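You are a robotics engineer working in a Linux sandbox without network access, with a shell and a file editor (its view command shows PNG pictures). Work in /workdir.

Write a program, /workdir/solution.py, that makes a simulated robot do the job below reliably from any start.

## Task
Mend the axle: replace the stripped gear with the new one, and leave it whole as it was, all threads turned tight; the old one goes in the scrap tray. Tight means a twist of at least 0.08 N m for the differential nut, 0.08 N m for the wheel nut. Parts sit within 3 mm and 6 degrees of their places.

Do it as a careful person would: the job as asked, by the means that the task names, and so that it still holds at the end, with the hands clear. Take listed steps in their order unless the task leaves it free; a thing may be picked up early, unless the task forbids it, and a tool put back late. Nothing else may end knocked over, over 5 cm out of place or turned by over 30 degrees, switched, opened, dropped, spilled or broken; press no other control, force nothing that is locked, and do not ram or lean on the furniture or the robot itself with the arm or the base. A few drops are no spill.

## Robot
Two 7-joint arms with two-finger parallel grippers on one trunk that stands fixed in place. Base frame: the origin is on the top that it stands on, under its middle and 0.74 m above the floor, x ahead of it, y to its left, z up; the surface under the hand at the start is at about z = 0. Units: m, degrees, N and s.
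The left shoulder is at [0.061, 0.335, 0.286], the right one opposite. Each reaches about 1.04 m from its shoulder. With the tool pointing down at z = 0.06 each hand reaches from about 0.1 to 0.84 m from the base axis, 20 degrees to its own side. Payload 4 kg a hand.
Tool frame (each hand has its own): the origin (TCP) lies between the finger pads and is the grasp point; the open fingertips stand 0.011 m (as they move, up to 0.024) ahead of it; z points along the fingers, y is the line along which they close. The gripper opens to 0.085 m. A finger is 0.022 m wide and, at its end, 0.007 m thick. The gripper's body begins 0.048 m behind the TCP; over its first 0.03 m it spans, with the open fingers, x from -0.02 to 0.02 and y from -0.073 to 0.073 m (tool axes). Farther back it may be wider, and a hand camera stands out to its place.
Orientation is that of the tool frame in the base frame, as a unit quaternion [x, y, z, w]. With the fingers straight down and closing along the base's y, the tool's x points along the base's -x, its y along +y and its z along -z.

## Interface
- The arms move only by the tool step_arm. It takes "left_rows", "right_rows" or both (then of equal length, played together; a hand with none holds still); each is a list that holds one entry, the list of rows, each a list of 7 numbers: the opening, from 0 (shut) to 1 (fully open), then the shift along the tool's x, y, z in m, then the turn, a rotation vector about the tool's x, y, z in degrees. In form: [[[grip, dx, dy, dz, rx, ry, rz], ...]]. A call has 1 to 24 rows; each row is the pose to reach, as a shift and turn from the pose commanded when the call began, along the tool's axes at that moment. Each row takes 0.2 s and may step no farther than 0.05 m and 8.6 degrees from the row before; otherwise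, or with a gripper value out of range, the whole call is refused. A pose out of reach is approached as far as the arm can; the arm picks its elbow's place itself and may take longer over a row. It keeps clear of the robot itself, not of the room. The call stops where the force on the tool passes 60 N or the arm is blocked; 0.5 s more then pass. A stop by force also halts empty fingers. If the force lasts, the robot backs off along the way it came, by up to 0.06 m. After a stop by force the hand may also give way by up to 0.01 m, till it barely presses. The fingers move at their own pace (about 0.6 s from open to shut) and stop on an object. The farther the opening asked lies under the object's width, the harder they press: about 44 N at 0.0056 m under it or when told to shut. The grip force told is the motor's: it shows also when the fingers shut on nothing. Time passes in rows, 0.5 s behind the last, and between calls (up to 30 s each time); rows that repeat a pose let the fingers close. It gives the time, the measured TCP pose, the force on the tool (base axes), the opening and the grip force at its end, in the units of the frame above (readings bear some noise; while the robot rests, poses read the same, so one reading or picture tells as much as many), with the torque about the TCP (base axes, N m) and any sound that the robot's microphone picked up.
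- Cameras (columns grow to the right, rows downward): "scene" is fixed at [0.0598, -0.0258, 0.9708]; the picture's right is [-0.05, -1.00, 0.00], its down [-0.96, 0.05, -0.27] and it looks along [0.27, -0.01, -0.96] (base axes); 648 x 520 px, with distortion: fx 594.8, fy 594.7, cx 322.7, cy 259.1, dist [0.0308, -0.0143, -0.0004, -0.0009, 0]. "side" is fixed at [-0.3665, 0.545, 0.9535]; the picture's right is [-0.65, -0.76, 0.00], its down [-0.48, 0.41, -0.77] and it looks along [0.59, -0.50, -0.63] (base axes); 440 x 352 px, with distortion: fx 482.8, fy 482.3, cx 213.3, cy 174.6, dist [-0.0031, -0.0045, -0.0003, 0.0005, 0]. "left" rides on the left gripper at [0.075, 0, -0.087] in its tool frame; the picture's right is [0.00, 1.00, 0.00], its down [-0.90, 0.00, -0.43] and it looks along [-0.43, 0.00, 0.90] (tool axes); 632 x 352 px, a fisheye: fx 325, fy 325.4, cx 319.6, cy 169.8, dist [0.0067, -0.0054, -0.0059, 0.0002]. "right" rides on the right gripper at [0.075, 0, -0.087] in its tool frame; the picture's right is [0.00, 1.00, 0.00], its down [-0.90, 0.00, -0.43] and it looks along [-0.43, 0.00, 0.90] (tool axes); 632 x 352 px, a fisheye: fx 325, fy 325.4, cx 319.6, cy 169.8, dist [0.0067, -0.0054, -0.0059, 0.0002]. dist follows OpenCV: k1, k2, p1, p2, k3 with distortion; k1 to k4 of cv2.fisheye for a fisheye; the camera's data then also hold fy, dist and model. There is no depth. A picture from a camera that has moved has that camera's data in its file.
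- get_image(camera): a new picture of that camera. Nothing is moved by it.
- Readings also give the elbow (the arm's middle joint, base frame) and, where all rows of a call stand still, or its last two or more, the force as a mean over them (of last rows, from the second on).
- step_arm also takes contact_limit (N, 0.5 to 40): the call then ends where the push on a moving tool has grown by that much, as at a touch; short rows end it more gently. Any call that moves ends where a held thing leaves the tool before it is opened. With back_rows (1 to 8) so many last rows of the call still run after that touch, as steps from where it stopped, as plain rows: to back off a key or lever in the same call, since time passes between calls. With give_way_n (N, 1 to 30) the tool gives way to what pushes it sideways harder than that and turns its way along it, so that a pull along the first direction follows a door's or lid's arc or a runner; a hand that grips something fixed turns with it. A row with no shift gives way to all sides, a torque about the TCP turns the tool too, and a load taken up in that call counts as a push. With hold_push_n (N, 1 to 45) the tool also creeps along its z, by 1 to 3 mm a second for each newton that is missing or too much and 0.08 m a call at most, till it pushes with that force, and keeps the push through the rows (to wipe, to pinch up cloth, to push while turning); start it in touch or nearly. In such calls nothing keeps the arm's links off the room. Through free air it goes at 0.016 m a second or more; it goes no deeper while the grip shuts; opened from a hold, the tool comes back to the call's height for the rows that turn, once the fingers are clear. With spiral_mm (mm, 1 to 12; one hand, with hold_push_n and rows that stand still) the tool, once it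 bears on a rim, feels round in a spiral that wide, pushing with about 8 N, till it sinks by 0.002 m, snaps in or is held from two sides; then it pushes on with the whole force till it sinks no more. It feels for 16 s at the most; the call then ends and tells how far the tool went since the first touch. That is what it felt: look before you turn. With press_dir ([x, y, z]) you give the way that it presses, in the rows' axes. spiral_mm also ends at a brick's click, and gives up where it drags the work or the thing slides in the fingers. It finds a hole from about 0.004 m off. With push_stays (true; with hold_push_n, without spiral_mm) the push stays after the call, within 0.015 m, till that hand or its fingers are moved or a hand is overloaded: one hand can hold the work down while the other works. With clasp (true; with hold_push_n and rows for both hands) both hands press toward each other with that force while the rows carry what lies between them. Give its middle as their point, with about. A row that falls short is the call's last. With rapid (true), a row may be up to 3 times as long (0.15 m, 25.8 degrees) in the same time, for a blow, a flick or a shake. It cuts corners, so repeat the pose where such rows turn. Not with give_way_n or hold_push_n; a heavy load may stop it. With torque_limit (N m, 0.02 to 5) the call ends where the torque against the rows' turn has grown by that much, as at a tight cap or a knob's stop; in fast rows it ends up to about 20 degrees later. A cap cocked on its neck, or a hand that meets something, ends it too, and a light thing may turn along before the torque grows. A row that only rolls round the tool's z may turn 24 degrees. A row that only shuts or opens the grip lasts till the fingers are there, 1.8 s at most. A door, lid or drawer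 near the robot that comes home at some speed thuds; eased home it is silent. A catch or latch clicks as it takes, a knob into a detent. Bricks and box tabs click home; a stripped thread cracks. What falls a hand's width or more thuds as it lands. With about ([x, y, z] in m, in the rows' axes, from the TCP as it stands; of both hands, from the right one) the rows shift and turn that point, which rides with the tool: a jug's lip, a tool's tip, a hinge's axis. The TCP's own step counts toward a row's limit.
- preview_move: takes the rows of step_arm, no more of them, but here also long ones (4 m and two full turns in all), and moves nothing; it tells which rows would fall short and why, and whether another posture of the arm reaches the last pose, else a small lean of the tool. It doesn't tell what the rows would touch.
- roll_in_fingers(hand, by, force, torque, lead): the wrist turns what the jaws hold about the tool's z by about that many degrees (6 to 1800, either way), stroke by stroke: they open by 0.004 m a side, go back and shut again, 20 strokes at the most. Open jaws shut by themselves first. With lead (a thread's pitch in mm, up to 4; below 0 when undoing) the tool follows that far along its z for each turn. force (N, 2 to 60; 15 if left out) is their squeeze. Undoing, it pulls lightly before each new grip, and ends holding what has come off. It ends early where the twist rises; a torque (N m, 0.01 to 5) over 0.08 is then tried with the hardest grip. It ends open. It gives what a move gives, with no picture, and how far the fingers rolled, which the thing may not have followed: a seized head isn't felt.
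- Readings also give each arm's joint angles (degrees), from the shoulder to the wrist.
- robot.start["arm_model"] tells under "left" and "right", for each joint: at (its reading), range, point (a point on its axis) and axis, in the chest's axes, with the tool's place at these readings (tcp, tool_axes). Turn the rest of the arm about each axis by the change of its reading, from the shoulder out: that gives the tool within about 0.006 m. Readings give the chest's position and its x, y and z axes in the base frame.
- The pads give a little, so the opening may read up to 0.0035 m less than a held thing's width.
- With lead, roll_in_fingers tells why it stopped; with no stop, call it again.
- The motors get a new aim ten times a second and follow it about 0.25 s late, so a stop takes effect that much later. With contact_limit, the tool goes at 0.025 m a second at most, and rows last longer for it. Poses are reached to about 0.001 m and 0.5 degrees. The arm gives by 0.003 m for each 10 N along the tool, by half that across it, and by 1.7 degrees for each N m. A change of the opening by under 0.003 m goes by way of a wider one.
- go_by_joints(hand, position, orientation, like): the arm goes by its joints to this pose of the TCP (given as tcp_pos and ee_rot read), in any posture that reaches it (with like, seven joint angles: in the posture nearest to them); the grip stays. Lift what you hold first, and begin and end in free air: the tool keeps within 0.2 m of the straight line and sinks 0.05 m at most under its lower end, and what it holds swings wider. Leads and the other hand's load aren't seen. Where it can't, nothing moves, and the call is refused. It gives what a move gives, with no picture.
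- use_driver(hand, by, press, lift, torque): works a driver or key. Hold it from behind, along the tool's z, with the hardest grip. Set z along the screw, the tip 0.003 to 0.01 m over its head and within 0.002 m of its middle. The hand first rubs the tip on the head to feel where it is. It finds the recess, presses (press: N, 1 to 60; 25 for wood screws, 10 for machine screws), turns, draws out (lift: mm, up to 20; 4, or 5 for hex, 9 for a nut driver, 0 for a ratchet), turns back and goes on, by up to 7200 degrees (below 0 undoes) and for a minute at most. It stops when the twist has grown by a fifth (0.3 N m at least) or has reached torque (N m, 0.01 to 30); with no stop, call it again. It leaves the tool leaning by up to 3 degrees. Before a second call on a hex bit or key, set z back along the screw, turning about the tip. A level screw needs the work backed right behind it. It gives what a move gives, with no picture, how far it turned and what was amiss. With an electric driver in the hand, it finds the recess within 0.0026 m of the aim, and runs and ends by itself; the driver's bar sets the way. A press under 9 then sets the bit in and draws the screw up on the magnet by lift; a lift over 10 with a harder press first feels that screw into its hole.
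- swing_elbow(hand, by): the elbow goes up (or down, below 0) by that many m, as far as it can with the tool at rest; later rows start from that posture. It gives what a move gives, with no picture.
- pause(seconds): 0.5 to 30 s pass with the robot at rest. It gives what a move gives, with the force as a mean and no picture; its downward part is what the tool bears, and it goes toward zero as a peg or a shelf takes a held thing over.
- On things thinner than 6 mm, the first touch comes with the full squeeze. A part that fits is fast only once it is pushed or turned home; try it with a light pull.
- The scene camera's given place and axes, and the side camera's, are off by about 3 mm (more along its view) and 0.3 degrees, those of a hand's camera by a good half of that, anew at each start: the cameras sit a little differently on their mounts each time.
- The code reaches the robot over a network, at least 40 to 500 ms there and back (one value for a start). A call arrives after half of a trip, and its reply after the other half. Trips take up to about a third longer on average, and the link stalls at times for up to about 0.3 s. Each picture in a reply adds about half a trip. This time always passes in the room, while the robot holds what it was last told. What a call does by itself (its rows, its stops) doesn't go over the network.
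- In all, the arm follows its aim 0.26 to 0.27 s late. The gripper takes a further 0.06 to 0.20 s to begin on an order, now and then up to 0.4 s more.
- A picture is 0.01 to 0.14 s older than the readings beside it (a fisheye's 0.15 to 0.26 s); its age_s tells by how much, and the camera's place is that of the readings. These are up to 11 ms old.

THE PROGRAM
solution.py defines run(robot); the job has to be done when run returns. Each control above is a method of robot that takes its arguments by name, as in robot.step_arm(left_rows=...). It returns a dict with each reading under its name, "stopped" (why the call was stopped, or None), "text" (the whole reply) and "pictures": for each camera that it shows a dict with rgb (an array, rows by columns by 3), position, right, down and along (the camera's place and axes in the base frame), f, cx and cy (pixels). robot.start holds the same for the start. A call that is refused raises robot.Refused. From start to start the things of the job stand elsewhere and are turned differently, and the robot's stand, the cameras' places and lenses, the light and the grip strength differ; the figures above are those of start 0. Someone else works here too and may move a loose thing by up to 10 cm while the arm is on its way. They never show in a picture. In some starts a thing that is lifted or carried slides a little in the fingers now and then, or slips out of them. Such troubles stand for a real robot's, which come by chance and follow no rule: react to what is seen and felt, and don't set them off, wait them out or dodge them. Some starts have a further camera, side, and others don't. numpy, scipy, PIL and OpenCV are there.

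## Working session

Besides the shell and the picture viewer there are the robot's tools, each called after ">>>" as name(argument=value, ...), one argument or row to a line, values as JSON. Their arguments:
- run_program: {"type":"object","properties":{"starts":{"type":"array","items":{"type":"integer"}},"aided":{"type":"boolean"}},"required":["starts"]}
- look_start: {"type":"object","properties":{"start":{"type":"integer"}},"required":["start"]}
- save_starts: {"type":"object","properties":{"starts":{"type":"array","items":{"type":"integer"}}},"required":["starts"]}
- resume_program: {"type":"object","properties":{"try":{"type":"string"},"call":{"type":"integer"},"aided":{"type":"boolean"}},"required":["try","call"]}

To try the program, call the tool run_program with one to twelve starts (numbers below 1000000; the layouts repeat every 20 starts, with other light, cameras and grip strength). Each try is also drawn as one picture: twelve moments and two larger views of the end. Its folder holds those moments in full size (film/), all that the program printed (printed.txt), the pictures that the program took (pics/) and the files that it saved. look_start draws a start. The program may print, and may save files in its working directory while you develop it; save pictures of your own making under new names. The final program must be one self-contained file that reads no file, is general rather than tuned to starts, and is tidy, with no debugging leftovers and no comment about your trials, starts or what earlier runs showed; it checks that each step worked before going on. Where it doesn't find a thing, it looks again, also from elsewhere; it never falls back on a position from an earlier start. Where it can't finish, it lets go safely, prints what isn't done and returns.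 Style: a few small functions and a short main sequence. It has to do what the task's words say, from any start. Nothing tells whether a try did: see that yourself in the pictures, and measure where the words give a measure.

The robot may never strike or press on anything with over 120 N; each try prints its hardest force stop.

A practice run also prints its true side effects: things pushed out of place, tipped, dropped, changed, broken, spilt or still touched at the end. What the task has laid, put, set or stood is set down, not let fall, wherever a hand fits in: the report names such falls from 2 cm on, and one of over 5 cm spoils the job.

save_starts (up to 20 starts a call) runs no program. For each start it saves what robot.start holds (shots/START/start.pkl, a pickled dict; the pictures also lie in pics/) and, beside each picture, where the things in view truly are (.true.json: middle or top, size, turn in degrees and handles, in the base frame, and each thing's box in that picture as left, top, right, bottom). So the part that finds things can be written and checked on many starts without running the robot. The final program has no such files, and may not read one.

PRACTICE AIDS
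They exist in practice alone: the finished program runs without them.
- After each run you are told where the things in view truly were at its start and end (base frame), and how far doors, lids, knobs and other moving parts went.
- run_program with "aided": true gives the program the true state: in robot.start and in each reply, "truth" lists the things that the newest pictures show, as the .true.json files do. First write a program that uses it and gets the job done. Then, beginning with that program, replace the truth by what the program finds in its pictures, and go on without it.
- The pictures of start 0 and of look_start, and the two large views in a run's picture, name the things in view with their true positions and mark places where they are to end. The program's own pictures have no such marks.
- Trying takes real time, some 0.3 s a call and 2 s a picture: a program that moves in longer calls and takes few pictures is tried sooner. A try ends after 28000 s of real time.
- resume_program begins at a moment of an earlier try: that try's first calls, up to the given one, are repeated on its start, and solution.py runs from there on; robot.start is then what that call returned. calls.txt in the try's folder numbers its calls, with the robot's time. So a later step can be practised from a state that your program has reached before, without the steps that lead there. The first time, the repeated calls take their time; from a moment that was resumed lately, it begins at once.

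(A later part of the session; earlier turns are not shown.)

```bash
cd /workdir/dev && cat build.sh && wc -l motion.py parts.py vision.py job.py wrap.py && cat motion.py parts.py
```

```text
#!/bin/bash
# build.sh [final]
cd /workdir/dev
if [ "$1" = final ]; then cat motion.py parts.py vision.py job.py > ../solution.py; else cat motion.py parts.py vision.py job.py wrap.py $1 > ../solution.py; fi
python -m pyflakes ../solution.py 2>/dev/null; python -m py_compile ../solution.py && wc -l ../solution.py
  175 motion.py
   43 parts.py
  146 vision.py
  464 job.py
   80 wrap.py
  908 total
"""Mend the axle: take it apart, scrap the stripped gear, fit the new one and build it up again.

Everything is found with the hand cameras. Heights are those of the base frame, in metres; angles are in degrees.
"""
import cv2
import numpy as np
from scipy.spatial.transform import Rotation as Rot

UP = np.array([0.0, 0.0, 1.0])
STILL = np.zeros(3)
SHUT, FULL_GAP = 0.0, 0.085
READY_X = 0.36
SHOULDER = {'left': np.array([0.061, 0.335]), 'right': np.array([0.061, -0.335])}


class Dropped(Exception):
    """The held part has left the fingers."""


class Stuck(Exception):
    """A step could not be done."""


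def wrap(angle):
    return (angle + 180.0) % 360.0 - 180.0


def down(yaw=180.0, pitch=0.0):
    """Fingers down. At yaw 180 the camera is on the far side; pitch swings the fingers toward the camera's side."""
    return Rot.from_euler('ZY', [yaw, 180.0 + pitch], degrees=True)


def yaw_of(rot):
    closing = rot.apply([0, 1, 0])
    return np.degrees(np.arctan2(-closing[0], closing[1]))


def turned(xy, angle):
    """Points in the plane, turned about the origin."""
    cos, sin = np.cos(np.radians(angle)), np.sin(np.radians(angle))
    return np.asarray(xy) @ np.array([[cos, sin], [-sin, cos]])


def apart(a, b):
    return np.linalg.norm(np.subtract(a[:2], b[:2]))


def tip_length(gap):
    """How far the fingertips stand ahead of the TCP at this opening."""
    return float(np.interp(gap, [0.02, 0.04, 0.05, 0.06, 0.073, 0.085], [0.0244, 0.0226, 0.0210, 0.0188, 0.0152, 0.011]))


# ---------------------------------------------------------------- one arm

class Hand:
    """One arm: keeps track of the pose last commanded and turns goals into rows."""

    def __init__(self, robot, side):
        self.robot, self.side = robot, side
        self.load, self.offset = None, STILL
        self.mount, self.axle = STILL, None
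        self.read(robot.start)
        self.aim_gap = self.gap
        self.sync()

    def read(self, reply):
        self.stopped = reply['stopped']
        self.pos = np.array(reply[self.side + '_tcp_pos'])
        self.rot = Rot.from_quat(reply[self.side + '_ee_rot'])
        self.force = np.array(reply[self.side + '_force'])
        self.twist = reply[self.side + '_moment'][2]
        self.gap = reply[self.side + '_finger_gap']
        self.joints = reply[self.side + '_joint angles']

    def sync(self):
        self.aim_pos, self.aim_rot = self.pos, self.rot

    def play(self, rows, **limits):
        """Run rows of (gap, shift, turn), given in tool axes from the commanded pose."""
        listed = [[float(np.clip(gap / FULL_GAP, 0, 1)), *map(float, shift), *map(float, turn)] for gap, shift, turn in rows]
        self.read(self.robot.step_arm(**{self.side + '_rows': [listed]}, **limits))
        self.aim_gap, shift, turn = rows[-1]
        start, way = self.aim_pos, self.aim_rot.apply(shift)
        self.aim_pos, self.aim_rot = start + way, self.aim_rot * Rot.from_rotvec(turn, degrees=True)
        error = np.linalg.norm(self.pos - self.aim_pos)
        if self.stopped and "row's line" in self.stopped and np.linalg.norm(turn) < 3:
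            self.aim_pos = start + way * ((self.pos - start) @ way) / max(way @ way, 1e-12)
        elif self.stopped or error > 0.012:
            self.sync()
        elif 'hold_push_n' in limits:
            self.aim_pos[2] = self.pos[2] - 0.0003 * self.force[2]
        elif np.linalg.norm(self.force) < 2.0:
            gain = 0.3 if error < 0.003 else 0.7
            self.aim_pos = self.aim_pos + gain * (self.pos - self.aim_pos)
            self.aim_rot = Rot.from_rotvec(gain * (self.rot * self.aim_rot.inv()).as_rotvec()) * self.aim_rot
        if self.load and (self.gap < self.load.width - 0.005 or 'left the tool' in (self.stopped or '')):
            self.load = None
            raise Dropped()

    def free_yaw(self, pos):
        """The yaw at which the last joint is in the middle of its range."""
        dx, dy = pos[:2] - SHOULDER[self.side]
        return np.degrees(np.arctan2(dy, dx)) + 180.0

    def winding(self):
        """How far the tool is turned from free_yaw, counted through the last joint."""
        joint = self.joints[6] * (-1 if self.side == 'left' else 1)
        return joint + wrap(yaw_of(self.aim_rot) - self.free_yaw(self.aim_pos) - joint)

    def go(self, pos, rot=None, gap=None, step=0.04, **limits):
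        """Move in a straight line; a large change of yaw is rolled first, the way that the wrist allows."""
        pos = np.asarray(pos, float)
        rot = self.aim_rot if rot is None else rot
        gap = self.aim_gap if gap is None else gap
        roll = wrap(yaw_of(rot) - self.free_yaw(pos)) + self.free_yaw(pos) - self.free_yaw(self.aim_pos) - self.winding()
        if abs(roll) > 50:
            self.play(roll_rows(-roll, self.aim_gap))
        for _ in range(4):
            shift = self.aim_rot.inv().apply(pos - self.aim_pos)
            turn = (self.aim_rot.inv() * rot).as_rotvec(degrees=True)
            steps = int(max(1, np.ceil(np.linalg.norm(shift) / step), np.ceil(np.linalg.norm(turn) / 8)))
            count = min(24, steps + (np.linalg.norm(shift) > 0.02 and not limits))
            shares = np.minimum(np.arange(1, count + 1) / steps, 1)
            self.play([(gap, shift * share, turn * share) for share in shares], **limits)
            if (limits and self.stopped) or (steps <= 24 and np.linalg.norm(self.pos - pos) < 0.012):
                return
            if self.stopped:
                break
        raise Stuck(f'the {self.side} hand did not get to {np.round(pos, 3)}')

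    def rise(self, z, **options):
        self.go([*self.aim_pos[:2], z], **options)

    def reach(self, pos, within=0.0008, **options):
        """Go to a pose in free air and correct till the readings are close to it."""
        for _ in range(5):
            self.go(pos, **options)
            if np.all(np.abs(self.pos - pos) < within):
                return

    def set_gap(self, gap):
        self.play([(gap, STILL, STILL)])

    def repose(self, pos, rot):
        """Go by the joints into the plain posture, with the elbow straight up."""
        sign = -1 if self.side == 'left' else 1
        free = self.free_yaw(np.asarray(pos))
        like = np.array([sign * (free - 180), 10, 0, 90, 0, 80, sign * wrap(yaw_of(rot) - free)])
        self.read(self.robot.go_by_joints(hand=self.side, position=np.asarray(pos).tolist(),
                                          orientation=rot.as_quat().tolist(), like=like.tolist()))
        self.sync()
        if np.linalg.norm(self.pos - pos) > 0.02:
            raise Stuck(f'the {self.side} hand did not get to {np.round(pos, 3)}')

    def draw_back(self):
        """Straight toward the trunk, away from the wall and whatever hangs on it."""
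        shift = self.aim_rot.inv().apply([min(0, READY_X - self.pos[0]), 0, 0])
        self.play([(self.aim_gap, shift * k / 8, STILL) for k in range(1, 9)])

    def ready(self):
        """In front of the shoulder, upper arm upright: going through here keeps the elbow from swinging out."""
        self.repose([READY_X, 0.9 * SHOULDER[self.side][1], 0.36], down())

    def rest(self):
        """Fold up, high enough for the other arm to work below."""
        self.ready()
        self.repose([READY_X - 0.06, SHOULDER[self.side][1], 0.62], down(180, 40))

    def look(self):
        return View(self.robot.get_image(camera=self.side)['pictures'][self.side], self.mount)


def roll_rows(angle, gap, shift=STILL, start=STILL, pace=24.0):
    count = max(1, int(np.ceil(abs(angle) / pace)))
    return [(gap, start + shift * k / count, UP * angle * k / count) for k in range(1, count + 1)]


# ---------------------------------------------------------------- the kit

THREAD_TURN = 2160.0


class Part:
    """A round part of the axle.

    width: where it is gripped; seat: height of its underside on the axle; clear: how far the fingertips stay
    above its underside; tint: log(red / green) and log(blue / green), less the mat's; rims: (radius, height) of
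    the edges that show, the top one first; lead: thread pitch.
    """

    def __init__(self, name, width, height, bore, seat, clear, tint, rims=None, lead=0.0):
        self.name, self.width, self.height, self.bore, self.seat = name, width, height, bore, seat
        self.tint, self.lead = np.array(tint), lead
        self.rims = rims or [(width / 2, height), (width / 2, 0)]
        self.thread = lead * THREAD_TURN / 360
        self.radius = max(width / 2, self.rims[-1][0])
        self.hold = clear + tip_length(width)
        self.squeeze = width - 0.008
        self.open = min(width + 0.018, 0.078)


OLD_GEAR = Part('stripped gear', 0.0493, 0.008, 0.008, 0.052, 0.0008, (0.37, -0.48))
NEW_GEAR = Part('new gear', 0.0493, 0.008, 0.008, 0.052, 0.0012, (0.26, -0.22))
HUB = Part('hub', 0.0218, 0.016, 0.008, 0.060, 0.006, (1.2, 0.86), rims=[(0.011, 0.016), (0.015, 0.003), (0.015, 0)])
BEARING = Part('thrust bearing', 0.018, 0.006, 0.008, 0.076, 0.0018, (0.29, -0.26))
SPRING = Part('spring', 0.0153, 0.011, 0.009, 0.082, 0.002, (-0.4, -0.73))
DIFF_NUT = Part('differential nut', 0.0196, 0.009, 0.008, 0.094, 0.002, (-0.48, 0.22), lead=0.00125)
WHEEL = Part('wheel', 0.0539, 0.044, 0.005, 0.064, 0.014, (0.33, -1.5), rims=[(0.02115, 0.044)])
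WHEEL_NUT = Part('wheel nut', 0.0196, 0.012, 0.005, 0.1087, 0.0025, (1.85, -0.08), lead=0.0008)
STACK = [HUB, BEARING, SPRING, DIFF_NUT, WHEEL, WHEEL_NUT]

TRAY_TINT, TRAY_SIZE = np.array([1.25, -0.22]), np.array([0.11, 0.09])
MAT_Z, TRAY_Z, TRAY_RIM, BLOCK_Z, SHAFT_TOP = 0.002, 0.006, 0.024, 0.015, 0.118
TRAVEL_Z = 0.168
STROKE = 312.0
FLAT = np.eye(3)[:2]
BORE_POINTS = 24
FINGER_ROW = 200
```

```bash
cd /workdir/dev && cat vision.py
```

```text
# ---------------------------------------------------------------- seeing

class View:
    """A picture of a hand's camera, which sits off its given place by mount (in its own axes)."""

    def __init__(self, picture, mount):
        self.lens = picture
        self.axes = np.array([picture[key] for key in ('right', 'down', 'along')])
        self.eye = picture['position'] + mount @ self.axes
        rgb = cv2.GaussianBlur(picture['rgb'].astype(np.float32), (0, 0), 0.8)
        self.slopes = [cv2.Sobel(np.log(rgb + 14), -1, *order, ksize=1) / 2 for order in ((1, 0), (0, 1))]
        tint = np.log((rgb[..., ::2] + 6) / (rgb[..., 1:2] + 6))
        self.tint = tint - mat_tint(tint[rgb[..., 2] > 30])

    def project(self, points):
        lens = self.lens
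        x, y, z = np.moveaxis((points - self.eye) @ self.axes.T, -1, 0)
        across = np.hypot(x, y) + 1e-12
        angle = np.arctan2(across, z)
        scale = angle * np.polyval([*lens['dist'][3::-1], 1], angle ** 2) / across
        return np.stack([lens['cx'] + lens['f'] * x * scale, lens['cy'] + lens['fy'] * y * scale], -1)

    def sample(self, image, points):
        return cv2.remap(image, self.project(points).astype(np.float32), None, cv2.INTER_LINEAR)

    def likeness(self, points, tint):
        """From 0 to 1: how near the colour at a table of points is to this tint."""
        return np.exp(-4 * np.sum((self.sample(self.tint, points) - tint) ** 2, -1) / (tint @ tint))

    def sharpness(self, points, tangents):
        """The contrast across an outline; each row of points is one placing of it."""
        middle = points[len(points) // 2]
        along = self.project(middle + tangents * 0.001) - self.project(middle)
        along /= np.linalg.norm(along, axis=-1, keepdims=True) + 1e-9
        slope = self.sample(self.slopes[0], points) * along[:, 1:] - self.sample(self.slopes[1], points) * along[:, :1]
        return np.sqrt(np.linalg.norm(slope, axis=-1))

    def ray(self, point):
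        """The step toward the camera, from this point, that rises by 1 m."""
        return (self.eye - point) / (self.eye[2] - point[2])


def mat_tint(tints):
    """The mat is the bluest large thing in every picture; its tint tells the camera's colour cast."""
    blueness = tints[:, 1] - tints[:, 0]
    mat = np.median(tints[blueness > np.percentile(blueness, 75)], axis=0)
    for _ in range(3):
        mat = np.median(tints[np.linalg.norm(tints - mat, axis=1) < 0.15], axis=0)
    return mat


def grid(x_range, y_range, z, pitch):
    return np.stack(np.meshgrid(np.arange(*x_range, pitch), np.arange(*y_range, pitch), [z]), -1)[:, :, 0]


def ring(count):
    angles = np.linspace(0, 2 * np.pi, count, endpoint=False)
    return np.stack([np.cos(angles), np.sin(angles), 0 * angles], 1)


def outline(view, part, place):
    """Points and tangents of the part's edges that the camera sees; those of the bore come last."""
    points, tangents = [], []
    for radius, height, count in [(*rim, 48) for rim in part.rims] + [(part.bore / 2, part.height, BORE_POINTS)]:
        outward = ring(count)
        rim = place + outward * radius + UP * height
        shown = (np.sum((view.eye - rim) * outward, 1) > 0) | (height > 0)
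        points.append(rim[shown])
        tangents.append(np.cross(UP, outward[shown]))
    return np.concatenate(points), np.concatenate(tangents)


def fit(view, part, place, ways):
    """Shift the part by up to once each of these ways to where it matches: the place, its edges' and its colour's match."""
    points, tangents = outline(view, part, place)
    shares = [np.linspace(-1, 1, 2 * int(np.linalg.norm(way) / 0.0005) + 3) for way in ways]
    steps = np.stack(np.meshgrid(*shares), -1).reshape(-1, len(ways)) @ np.array(ways)
    best = np.zeros(3)
    for scale in (1, 1 / 5):
        shifts = best + steps * scale
        sharpness = view.sharpness(points + shifts[:, None], tangents)
        best, edges = shifts[sharpness.mean(1).argmax()], sharpness[sharpness.mean(1).argmax()]
    radius = part.rims[0][0]
    face = place + best + UP * part.height + ring(48)[None] * max(0.78 * radius, radius - 0.0035)
    return place + best, np.percentile(edges[:-BORE_POINTS], 25), view.likeness(face, part.tint).mean()


def confirm(view, part, place, ways):
    """Where exactly the part is, if it is about where it is thought to be."""
    place, edge, colour = fit(view, part, place, ways)
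    return place if edge > 0.17 and edge * colour > 0.1 else None


def coloured_rings(view, part, level, area):
    """Places on this level where a ring of the part's size and colour shows, clear of the fingers."""
    pitch, radius = 0.0015, part.rims[0][0]
    places = grid(*area, level, pitch)
    reach = np.arange(-int(1.6 * radius / pitch), int(1.6 * radius / pitch) + 1) * pitch
    far = np.hypot(*np.meshgrid(reach, reach))
    inside, around = (far > max(part.bore / 2, radius - 0.007)) & (far < radius), far > 1.25 * radius
    match = cv2.filter2D(view.likeness(places + UP * part.height, part.tint), -1, inside / inside.sum() - around / around.sum())
    peaks = (match == cv2.dilate(match, np.ones((9, 9)))) & (match > 0.47)
    return [place for place in places[peaks] if view.project(place + UP * part.height)[1] < FINGER_ROW]


def in_line(view, place, post):
    """Whether this place shows in line with an upright post (x, y, bottom, top) as thick as the wheel."""
    sight = place + view.ray(place) * np.linspace(*post[2:], 12)[:, None]
    return np.linalg.norm(sight[:, :2] - post[:2], axis=1).min() < WHEEL.radius


def find_part(view, part, levels, area, posts=()):
    """The best match of the part standing on one of these levels; what shows in line with a post is left out."""
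    places = [place for level in levels for place in coloured_rings(view, part, level, area)]
    matches = [fit(view, part, place, FLAT * 0.004) for place in places if not any(in_line(view, place, post) for post in posts)]
    matches = [(edge * colour, place) for place, edge, colour in matches if edge > 0.26 and colour > 0.5]
    return max(matches, key=lambda match: match[0])[1] if matches else None


def find_on_shaft(view, part, axle):
    span = (SHAFT_TOP + 0.006 - part.seat) / 2
    place = confirm(view, part, np.array([*axle, part.seat - 0.004 + span]), [UP * span])
    if place is not None and place[2] < part.seat + 0.003:
        place[2] = part.seat
    return place


def find_tray(view, area):
    """The middle of the red tray and the yaw of its long side, if all of its outline shows."""
    pitch = 0.002
    places = grid(*area, TRAY_RIM - 0.004, pitch)
    red = (view.likeness(places, TRAY_TINT) > 0.2).astype(np.uint8)
    for contour in cv2.findContours(red, cv2.RETR_EXTERNAL, cv2.CHAIN_APPROX_SIMPLE)[0]:
        middle, size, yaw = cv2.minAreaRect(contour)
        spare = np.sort(size)[::-1] * pitch - TRAY_SIZE
        if -0.002 < spare.min() and spare.max() < 0.015 and cv2.contourArea(contour) > 0.75 * np.prod(size):
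            return places[0, 0, :2] + np.array(middle) * pitch, yaw + 90 * (size[1] > size[0])
    return None


def is_bare(view, spot, radius):
    """Whether nothing but the mat shows round this spot."""
    points = spot + np.array([ring(24) * r for r in np.linspace(0.003, radius, 8)])
    return np.mean(np.linalg.norm(view.sample(view.tint, points), axis=-1) > 0.25) < 0.06
```

```bash
cd /workdir/dev && cat job.py; cat wrap.py
```

```text
# ---------------------------------------------------------------- the bench

ROOM = 0.008
LOOKOUTS = np.array([[0.10, 0], [0.01, 0], [0.11, -0.16], [0.11, 0.16], [0.02, -0.16], [0.02, 0.12]])


class Bench:
    """The two hands and what is known about the things on the mat."""

    def __init__(self, robot):
        self.hands = {side: Hand(robot, side) for side in SHOULDER}
        self.hand = self.hands['right']
        self.tray = self.block = None
        self.places, self.clutter, self.slid, self.missed = {}, [], [], []

    @property
    def axle(self):
        return self.hand.axle

    @property
    def area(self):
        """The ranges of x and y that the mat round the axle takes, with a margin."""
        return self.axle[:, None] + [[-0.16, 0.23], [-0.38, 0.32]]

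    def use(self, side):
        """Bring this hand over the mat; the other one gets out of its way."""
        if side != self.hand.side:
            self.hand.rise(max(self.hand.aim_pos[2], 0.28))
            self.hand.rest()
            self.hand = self.hands[side]
            self.hand.ready()
            self.hand.repose([*(self.axle + [0.06, 0]), 0.28], down())
        return self.hand

    def hand_for(self, xy):
        return self.use('left' if reaches('left', xy) else 'right')

    def find(self, view, part):
        """Where the part's underside is, if it stands off the axle and shows in this view."""
        levels = {NEW_GEAR: [BLOCK_Z, MAT_Z], OLD_GEAR: [TRAY_Z, MAT_Z]}.get(part, [MAT_Z])
        wheel = self.places[WHEEL]
        posts = [(*self.axle, 0.02, SHAFT_TOP)] + [(*wheel, wheel[2] + WHEEL.height)] * (part is not WHEEL)
        return find_part(view, part, levels, self.area, posts)

    def refresh(self, view):
        """Note the new places of loose parts that show elsewhere in this view; whether there are any."""
        moved = {}
        for part, place in self.places.items():
            loose = part is not self.hand.load and apart(place, self.axle) > 0.02
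            if loose and confirm(view, part, place, FLAT * 0.003) is None:
                seen = self.find(view, part)
                if seen is not None and apart(seen, place) > 0.006:
                    moved[part] = seen
        self.places.update(moved)
        return bool(moved)

    def obstacles(self, but):
        """Upright cylinders (x, y, radius, top) that stand for the stand, the leaflet, the tray and the loose parts."""
        (x, y), (middle, yaw) = self.axle, self.tray
        rim = ring(24)[:, :2] / np.abs(ring(24)[:, :2]).max(1, keepdims=True) * TRAY_SIZE / 2
        things = [(x, y, 0.028, 0.125), (x, y, 0.036, 0.05), (x, y, 0.05, 0.008), (0, 0, 0.06, 0.3)]
        things += [(x + 0.21 + z / 2, y + dy, 0.01, z) for z in (0.02, 0.06, 0.1, 0.14) for dy in np.arange(-0.26, 0.3, 0.02)]
        things += [(*point, 0.005, TRAY_RIM) for point in middle + turned(rim, yaw)]
        things += [(*spot[:2], 0.02, 0.03) for spot in self.clutter] + [(*self.block, 0.04, 0.01)]
        things += [(*at[:2], part.radius, at[2] + part.height) for part, at in self.places.items() if part is not but]
        return np.array(things)


def reaches(side, xy):
    return apart(xy, SHOULDER[side]) > 0.262


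def clearance(things, part, place, yaw):
    """The room between these things and the open gripper round the part, with its camera and line of sight."""
    x, y = turned(things[:, :2] - place[:2], -yaw).T
    height = things[:, 3] - (place[2] + part.hold - tip_length(part.width))
    side = np.minimum(part.open / 2 + np.interp(height, [0, 0.025, 0.04, 0.06, 0.08], [0.008, 0.014, 0.03, 0.04, 0.07]), 0.075)
    back = np.interp(height, [0.06, 0.07, 0.085], [0.013, 0.02, 0.04])
    front = np.interp(height, [0.015, 0.07, 0.085], [0.013, 0.04, 0.1])
    beyond = np.maximum([np.abs(y) - side, np.maximum(x - back, -x - front)], 0)
    return np.min((np.hypot(*beyond) - things[:, 2])[height > -0.006])


def best_yaw(bench, part, place):
    """The yaw nearest to the usual one that leaves the gripper room, else the most room; unlike those that missed."""
    things, free = bench.obstacles(part), bench.hand.free_yaw(place)
    missed = np.array([yaw for what, yaw in bench.missed if what is part])

    def merit(yaw):
        room = min(clearance(things, part, place, yaw), ROOM)
        return room - 0.002 * np.sum(np.abs(wrap(2 * (missed - yaw))) < 70), -abs(yaw - 180)
    return max((yaw for yaw in 180 + np.arange(-165, 181, 15) if abs(wrap(yaw - free)) < 150), key=merit)


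def free_spot(bench, part):
    """The place on the mat behind the axle that is nearest to it and has room for the part and the fingers."""
    things = bench.obstacles(part)
    spots = grid((0.09, 0.17), (-0.26, 0.27), MAT_Z, 0.005).reshape(-1, 3)
    spots = spots[np.argsort(np.hypot(spots[:, 0] * 1.5, spots[:, 1]))] + [*bench.axle, 0]
    for yaws in ([180], [90, 135, 225]):
        for spot in spots:
            gap = np.min(np.linalg.norm(things[:, :2] - spot[:2], axis=1) - things[:, 2]) - part.radius
            if (gap > 0.018 and apart(spot, bench.tray[0]) > 0.06
                    and all(reaches(side, spot - [0.005, 0, 0]) for side in ('left', bench.hand.side))
                    and any(clearance(things, part, spot, yaw) > ROOM + 0.003 for yaw in yaws)):
                return spot
    raise Stuck(f'there is no free place for the {part.name}')


def travel(hand, xy, yaw=180.0, gap=None, z=TRAVEL_Z):
    """Up to a height that clears the axle, then across."""
    if hand.pos[2] < TRAVEL_Z - 0.005:
        hand.rise(TRAVEL_Z)
    hand.go([*xy[:2], z], down(yaw), gap, step=0.02 if hand.load else 0.04)


def search(bench, what, finder, z=0.27):
    """Look from one place after another till the finder sees the thing."""
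    for spot in bench.axle + LOOKOUTS:
        hand = bench.hand if reaches(bench.hand.side, spot) else bench.hand_for(spot)
        travel(hand, spot, gap=FULL_GAP, z=z)
        found = finder(hand.look())
        if found is not None:
            return found
    raise Stuck(f'the {what} is nowhere to be seen')


def look_at_shaft(hand, part, yaw):
    """Where the part is on the shaft, or None; looks from this yaw and, if need be, from two more."""
    for yaw in (yaw, 130, 230):
        travel(hand, hand.axle, yaw, part.open)
        place = find_on_shaft(hand.look(), part, hand.axle)
        if place is not None:
            return place
    return None


def calibrate(hand):
    """Look at the wheel from opposite sides: their mean is the axle, what is left over is the camera's offset."""
    views, seen = [], []
    for winding in (90, -90):
        place = np.array([*hand.axle, WHEEL.seat])
        hand.reach(place + UP * 0.1, rot=down(hand.free_yaw(place) + winding), gap=WHEEL.open, within=0.005)
        views.append(hand.look())
        place = confirm(views[-1], WHEEL, place, FLAT * 0.012)
        if place is None:
            raise Stuck('the wheel is not where it showed before')
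        seen.append(fit(views[-1], WHEEL, place, [*FLAT * 0.001, views[-1].ray(place + UP * WHEEL.height) * 0.008])[0])
    hand.axle = np.mean(seen, 0)[:2]
    hand.mount = np.mean([view.axes @ ([*hand.axle, WHEEL.seat] - place) for view, place in zip(views, seen)], 0)


def survey(bench):
    """Find the axle with both hands' cameras, then the tray and the new gear."""
    left, right = bench.hands['left'], bench.hands['right']
    for hand in (left, right):
        hand.draw_back()
    left.rest()
    right.axle = np.array([0.19, 0.0])
    right.repose([0.29, 0.0, 0.33], down())
    right.axle = search(bench, 'axle', lambda view: find_part(view, WHEEL, [WHEEL.seat], ((0.05, 0.42), (-0.3, 0.3))), 0.33)[:2]
    calibrate(right)
    left.axle = right.axle
    calibrate(bench.use('left'))
    bench.places = {part: np.array([*bench.axle, part.seat]) for part in [OLD_GEAR] + STACK}
    bench.tray = search(bench, 'tray', lambda view: find_tray(view, bench.area))
    bench.places[NEW_GEAR] = search(bench, NEW_GEAR.name, lambda view: bench.find(view, NEW_GEAR))
    bench.block = bench.places[NEW_GEAR][:2]


# ---------------------------------------------------------------- taking hold

def grip(hand, part, place):
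    """From above the part, go down round it and close; whether it is in the fingers, well or askew."""
    goal = place + UP * part.hold
    hand.reach(place + UP * (part.height + 0.004 + tip_length(part.open)), gap=part.open)
    hand.go(goal, step=0.005, contact_limit=8)
    if hand.stopped:
        if hand.pos[2] > goal[2] + 0.009:
            return False
        goal[2] = hand.pos[2] + 0.003
    hand.reach(goal)
    hand.set_gap(part.squeeze)
    if not part.width - 0.003 < hand.gap < 2 * part.radius + 0.0015:
        hand.set_gap(part.open)
        return False
    hand.load, hand.offset = part, hand.rot.inv().apply(place - hand.pos) * [1, 0, 0]
    return True


def let_go(hand, part):
    hand.load = None
    hand.set_gap(part.open)


def feel_round(hand, press):
    """Press lightly, down (1) or up (-1), and circle till the held part slips past what it has caught on."""
    hand.play([(hand.aim_gap, STILL, STILL)] * 2, hold_push_n=8, spiral_mm=3, press_dir=[0, 0, press])


def lift_off(hand):
    """Draw the held part up and off the shaft, unless it holds fast."""
    hand.rise(hand.aim_pos[2] + 0.004, step=0.002, contact_limit=12)
    if hand.stopped and hand.load.lead:
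        return False
    xy = hand.axle - hand.rot.apply(hand.offset)[:2]
    for _ in range(4):
        hand.go([*xy, max(hand.aim_pos[2], SHAFT_TOP + 0.008 + hand.load.hold)], step=0.004, contact_limit=6)
        if not hand.stopped:
            return True
        feel_round(hand, -1)
        xy = hand.pos[:2]
    return False


def regrip(hand, nut, z, winding):
    """Open, centre on the nut, whose underside is at z, and roll to this winding of the wrist."""
    shift = hand.aim_rot.inv().apply([*hand.axle, z + nut.hold] - hand.aim_pos)
    rows = [(hand.aim_gap, shift * UP, STILL), (nut.open, shift * UP, STILL), (nut.open, shift, STILL)]
    rows += roll_rows(hand.winding() - winding, nut.open, start=shift)
    hand.load = None
    hand.play(rows + rows[-1:])


def turn(hand, nut, angle, squeeze, pull=0.0, pace=24.0, **limits):
    """Close on the nut and roll it along its thread, then pull if asked; returns the angle that the hand went."""
    before = hand.winding()
    rows = [(squeeze, STILL, STILL)] + roll_rows(angle, squeeze, UP * nut.lead * angle / 360, pace=pace)
    if pull:
        rows += [(squeeze, rows[-1][1] - UP * pull, rows[-1][2])] * 3
    hand.play(rows, **limits)
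    if abs(hand.gap - nut.width) > 0.004:
        hand.load = None
        raise Dropped()
    return before - hand.winding()


def unscrew(hand, nut, z):
    """Undo the nut stroke by stroke till it follows a light pull."""
    for stroke in range(12):
        if stroke:
            regrip(hand, nut, min(z + nut.lead * STROKE * stroke / 360, nut.seat + nut.thread + 0.001), -STROKE / 2)
        turn(hand, nut, -STROKE, SHUT, pull=0.003)
        if hand.force[2] > -2.5:
            hand.load, hand.offset = nut, STILL
            if lift_off(hand):
                return True
    return False


def take_off(hand, part, place):
    if not grip(hand, part, place):
        return False
    if unscrew(hand, part, place[2]) if part.lead else lift_off(hand):
        return True
    let_go(hand, part)
    return False


def pick_up(bench, part, place):
    """Look again from close by, since a loose part may have been moved, and take it."""
    hand, yaw = bench.hand, best_yaw(bench, part, place)
    travel(hand, place, yaw, part.open)
    hand.go(place + UP * (part.height + 0.05), step=0.03)
    place = confirm(hand.look(), part, place, FLAT * 0.005)
    if place is None or not grip(hand, part, place):
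        bench.missed.append((part, yaw))
        return False
    hand.rise(hand.aim_pos[2] + 0.02, step=0.01)
    return True


def fetch(bench, part):
    """Find the part, first where it was last, and take it from there; whether it is in the fingers."""
    place, seen = bench.places[part], None
    hand = bench.hand_for(place)
    if apart(place, bench.axle) > 0.02:
        travel(hand, place, gap=part.open)
        view = hand.look()
        bench.refresh(view)
        seen = bench.find(view, part)
    if seen is None:
        seen = look_at_shaft(hand, part, hand.free_yaw(bench.axle) - STROKE / 2 if part.lead else 180.0)
        if seen is not None:
            bench.places[part] = seen
            return take_off(hand, part, seen)
        seen = search(bench, part.name, lambda view: bench.find(view, part))
    bench.places[part] = seen
    return apart(seen, place) < 0.02 and bench.hand_for(seen) is hand and pick_up(bench, part, seen)


# ---------------------------------------------------------------- putting down

def set_down(bench, part, place):
    """Lower the held part till it bears, let go and see that it stands there."""
    hand = bench.hand
    goal = place + UP * part.hold
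    hand.go(goal + UP * 0.018, step=0.03)
    for depth in (0.004, 0.010, 0.016):
        hand.go(goal - UP * depth, step=0.002, contact_limit=3)
        if hand.stopped:
            break
    else:
        raise Stuck(f'the {part.name} met nothing to stand on')
    let_go(hand, part)
    hand.go(place + UP * (part.height + 0.06), step=0.03)
    seen = confirm(hand.look(), part, place, FLAT * 0.012)
    bench.places[part] = place if seen is None else seen
    return seen is not None


def park(bench, part):
    """Stand the held part on a bare place of the mat."""
    for _ in range(8):
        spot = free_spot(bench, part)
        travel(bench.hand, spot, best_yaw(bench, part, spot))
        view = bench.hand.look()
        if bench.refresh(view):
            continue
        if is_bare(view, spot, min(part.radius + 0.012, 0.03)):
            return set_down(bench, part, spot)
        bench.clutter.append(spot)
    raise Stuck(f'there is no bare place for the {part.name}')


def scrap(bench, part):
    """Lay the held gear in the middle of the tray."""
    for _ in range(4):
        middle, yaw = bench.tray
        travel(bench.hand, middle, 90 + yaw % 180)
        tray = find_tray(bench.hand.look(), bench.area)
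        if tray is None:
            park(bench, part)
            bench.tray = search(bench, 'tray', lambda view: find_tray(view, bench.area))
            return False
        bench.tray = tray
        if apart(tray[0], middle) < 0.005 and abs(wrap(2 * (tray[1] - yaw))) < 20:
            if not set_down(bench, part, np.array([*tray[0], TRAY_Z])):
                return False
            travel(bench.hand, tray[0], 90 + yaw % 180)
            bench.tray = find_tray(bench.hand.look(), bench.area) or tray
            return apart(bench.tray[0], bench.places[part]) < 0.025
    return False


# ---------------------------------------------------------------- building up

def held_offset(bench, part):
    """How far the held part's bore is beside the TCP, or None if the part has slid in the fingers."""
    hand = bench.hand
    offset = hand.rot.apply(hand.offset)
    expected = hand.pos + offset - UP * part.hold
    slide = fit(hand.look(), part, expected, [hand.rot.apply([0.008, 0, 0])])[0] - expected
    if np.linalg.norm(slide) > 0.002 + 0.0007 * bench.slid.count(part):
        bench.slid.append(part)
        return None
    return (offset + slide / 2)[:2]


def slide_down(hand, part, xy):
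    """Lower the held part over the shaft till it bears, a nut on its thread's start; feel for the hole where it catches."""
    hand.reach([*xy, SHAFT_TOP + 0.006 + part.hold], within=0.0006)
    z = part.seat + part.thread + part.hold
    for _ in range(5):
        hand.go([*xy, z - 0.004], step=0.003, contact_limit=4)
        if hand.pos[2] > z + 0.003:
            feel_round(hand, 1)
        if hand.pos[2] < z + 0.003:
            return True
        xy = hand.pos[:2]
    return False


def tighten(hand, nut, torque):
    """With the hardest grip, turn till the twist reaches this torque; then creep on, to take up any recoil."""
    regrip(hand, nut, nut.seat, 70)
    turn(hand, nut, 60, SHUT, pace=3, torque_limit=torque)
    if not hand.stopped:
        return False
    twists = []
    while len(twists) < 3 or (len(twists) < 12 and np.mean(twists[-3:]) < 0.15):
        hand.play([(SHUT, STILL, UP * (1 if twists and twists[-1] > 0.18 else 4))] * 3)
        twists.append(hand.twist)
    return True


def screw_down(hand, nut):
    """Start the held nut on its thread and turn it tight; whether it went all the way."""
    z, soft = nut.seat + nut.thread, nut.width - 0.004
    done = turn(hand, nut, STROKE, nut.squeeze, hold_push_n=3)
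    hand.rise(hand.aim_pos[2] + 0.004, step=0.002)
    if hand.force[2] > -2.5:
        return False
    for stroke in range(14):
        regrip(hand, nut, max(nut.seat, z - nut.lead * done / 360), STROKE / 2)
        loose = THREAD_TURN - 70 - done
        if loose > 24:
            done += turn(hand, nut, min(loose, STROKE), soft, torque_limit=0.08)
        else:
            done += turn(hand, nut, 130, soft, pace=6, torque_limit=0.06)
        if (hand.stopped or done > THREAD_TURN + 130) and tighten(hand, nut, 0.13 if stroke < 11 else 0.1):
            return done > THREAD_TURN - 400
    return False


def put_on(bench, part):
    """Put the held part on the shaft, a nut screwed tight, and see that it sits in its place."""
    hand = bench.hand
    travel(hand, bench.axle, hand.free_yaw(bench.axle) + STROKE / 2 if part.lead else 180.0)
    offset = held_offset(bench, part)
    if offset is None:
        return False
    bench.places[part] = np.array([*bench.axle, part.seat])
    placed = slide_down(hand, part, bench.axle - offset) and (not part.lead or screw_down(hand, part))
    if not placed and hand.load and lift_off(hand):
        return False
    let_go(hand, part)
    place = look_at_shaft(hand, part, yaw_of(hand.aim_rot))
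    return placed and place is not None and place[2] < part.seat + 0.001


# ---------------------------------------------------------------- the job

def bring(bench, part, deliver):
    """Fetch the part and deliver it; after a miss, a crooked hold or a slip, begin again from wherever it is then."""
    for _ in range(16):
        try:
            if fetch(bench, part) and bench.hand.gap < part.width + 0.0015 and deliver(bench, part):
                return
            if bench.hand.load:
                park(bench, part)
        except Dropped:
            bench.places[part] = bench.hand.pos * [1, 1, 0]
            bench.hand.play([(part.open, STILL, STILL)] * 6)
    raise Stuck(f'too many tries with the {part.name}')


def withdraw(bench):
    """Set down what is still held, and lift the open hand clear."""
    hand = bench.hand
    try:
        if hand.load and (apart(hand.pos, hand.axle) > 0.01 or hand.pos[2] - hand.load.hold > SHAFT_TOP):
            park(bench, hand.load)
        hand.load = None
        hand.set_gap(hand.gap + 0.015)
        hand.rise(max(hand.aim_pos[2], 0.26))
    except (Stuck, Dropped, hand.robot.Refused) as trouble:
        print('The hand could not withdraw:', repr(trouble))


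def run(robot):
    steps = [(part, park) for part in reversed(STACK)] + [(OLD_GEAR, scrap)] + [(part, put_on) for part in [NEW_GEAR] + STACK]
    bench = Bench(robot)
    try:
        survey(bench)
        while steps:
            bring(bench, *steps[0])
            steps.pop(0)
        print('The axle is mended.')
    except (Stuck, robot.Refused) as trouble:
        print(f'Stopped: {trouble}. Not done:', ', '.join(f'{deliver.__name__} {part.name}' for part, deliver in steps))
    withdraw(bench)


# ---------------- development wrapper ----------------
import pickle as _pk, time as _time, sys as _sys, functools as _ft
np.set_printoptions(suppress=True, precision=4, linewidth=220)
_LOG = open('log.txt', 'w')
def log(*a): print(*a, file=_LOG, flush=True)
_TAG = ['']; _SEEN = {}; _B = [None]
_NAMES = ('stripped gear', 'new gear', 'differential hub', 'thrust bearing', 'differential spring', 'differential nut', 'foam wheel', 'wheel nut', 'scrap tray')

class _Spy:
    def __init__(s, robot):
        s._r, s.start, s.Refused, s.n, s.truth, s.last = robot, robot.start, robot.Refused, 0, robot.start.get('truth'), robot.start
    def __getattr__(s, name):
        f = getattr(s._r, name)
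        def call(**kw):
            fr = _sys._getframe(1); who = []
            while fr and fr.f_code.co_name not in ('run', '_run'):
                who.append(fr.f_code.co_name); fr = fr.f_back
            who = '/'.join(w for w in reversed(who) if w not in ('play', 'call', 'bring', 'w', '<listcomp>', '<genexpr>', '<lambda>'))
            try:
                r = f(**kw)
            except s.Refused as e:
                log('   REFUSED', who, name, e); raise
            s.n += name != 'preview_move'
            if name == 'preview_move':
                log('   preview', who, r['text'][:300]); return r
            if name == 'get_image':
                cam = kw['camera']; s.truth = r.get('truth'); H = _B[0].hands.get(cam) if _B[0] else None
                _pk.dump({'pic': r['pictures'][cam], 'truth': s.truth, 'who': who, 'cam': cam, 'tag': _TAG[0], 'mount': H and H.mount, 'axle': H and H.axle,
                          'r': {k: v for k, v in s.last.items() if k not in ('pictures', 'truth', 'arm_model')}}, open(f'p{s.n:03d}.pkl', 'wb'))
                log(f'{s.n:3d} t{s.last["clock"]:.0f} {who} PIC {cam} {_TAG[0]}')
                for t in s.truth or []:
                    if 'centre' in t and t['name'] in _NAMES:
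                        key = (tuple(t['centre']), round(t['tilt'] / 2), t['yaw'] if 'nut' in t['name'] else 0)
                        if _SEEN.get(t['name']) != key:
                            _SEEN[t['name']] = key
                            log('        T', t['name'], t['centre'], 'yaw', t['yaw'], 'tilt', t['tilt'], t['foot_top_z'])
                return r
            s.last = r
            k = kw.get('hand') or ('left' if 'left_rows' in kw else 'right' if 'right_rows' in kw else 'left')
            R = Rot.from_quat(r[k + '_ee_rot']); x = R.apply([-1, 0, 0]); a = R.apply([0, 0, 1])
            ex = [l for l in r['text'].split('\n') if l and not l.startswith(('left_', 'right_', 'left joints', 'right joints', 'chest', 'clock', 'stopped in'))]
            st = (r['stopped'] or '').replace('stopped in ', '').replace('the commanded pose', 'cmd')
            st = st.replace("the force on the tool changed by as much as was asked; cmd now lies on the row's line, as far along as the tool got", 'TOUCH').replace('; cmd is now the measured one', '')
            log(f"{s.n:3d} t{r['clock']:.0f} {who} {k[0].upper()} {np.round(np.array(r[k + '_tcp_pos']) * 1e3, 1)} yaw{np.degrees(np.arctan2(x[1], x[0])):.0f} tl{np.round(np.degrees(a[:2]), 1)} F{r[k + '_force']} Mz{r[k + '_moment'][2]} g{r[k + '_finger_gap'] * 1e3:.1f}/{r[k + '_gripper_force']:.0f} J{[int(v) for v in r[k + '_joint angles']]} ey{r[k + '_elbow'][1]:.2f}", st, ex or '')
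            return r
        return call

def _trace(name, before=None, after=None):
    f = globals()[name]
    @_ft.wraps(f)
    def w(*a, **k):
        if before: before(*a, **k)
        try:
            r = f(*a, **k)
        except Dropped:
            if name in ('fetch', 'park', 'put_on', 'scrap'): log('   !! DROPPED in', name, _TAG[0])
            raise
        if after: after(r, *a, **k)
        return r
    globals()[name] = w

def _begin(bench, part, deliver):
    _TAG[0] = part.name; log('====', deliver.__name__, part.name)
def _miss(name):
    return lambda r, *a, **k: (r is None or r is False or r is np.False_) and log('   !!', name, 'missed', _TAG[0])
_trace('survey', lambda b: _B.__setitem__(0, b))
_trace('bring', _begin)
_trace('fit', None, lambda r, v, part, place, ways: log('        fit', part.name, np.round(r[0] * 1e3, 1), 'by', np.round((r[0] - place) * 1e3, 1), 'edge %.2f colour %.2f' % r[1:]))
_trace('find_tray', None, lambda r, *a: log('        tray', r))
_trace('calibrate', None, lambda r, h: log('        CAL', h.side, np.round(h.axle * 1e3, 2), np.round(h.mount * 1e3, 2)))
for _n in ('fetch', 'park', 'put_on', 'scrap', 'grip', 'lift_off', 'unscrew', 'set_down', 'is_bare', 'held_offset', 'slide_down', 'tighten', 'screw_down', 'confirm'):
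    _trace(_n, None, _miss(_n))

_run = run
def run(robot):
    t = _time.time()
    _run(_Spy(robot))
    log('wall', round(_time.time() - t))
```

```bash
cd /workdir/dev && ./build.sh
```

```text
908 ../solution.py
```

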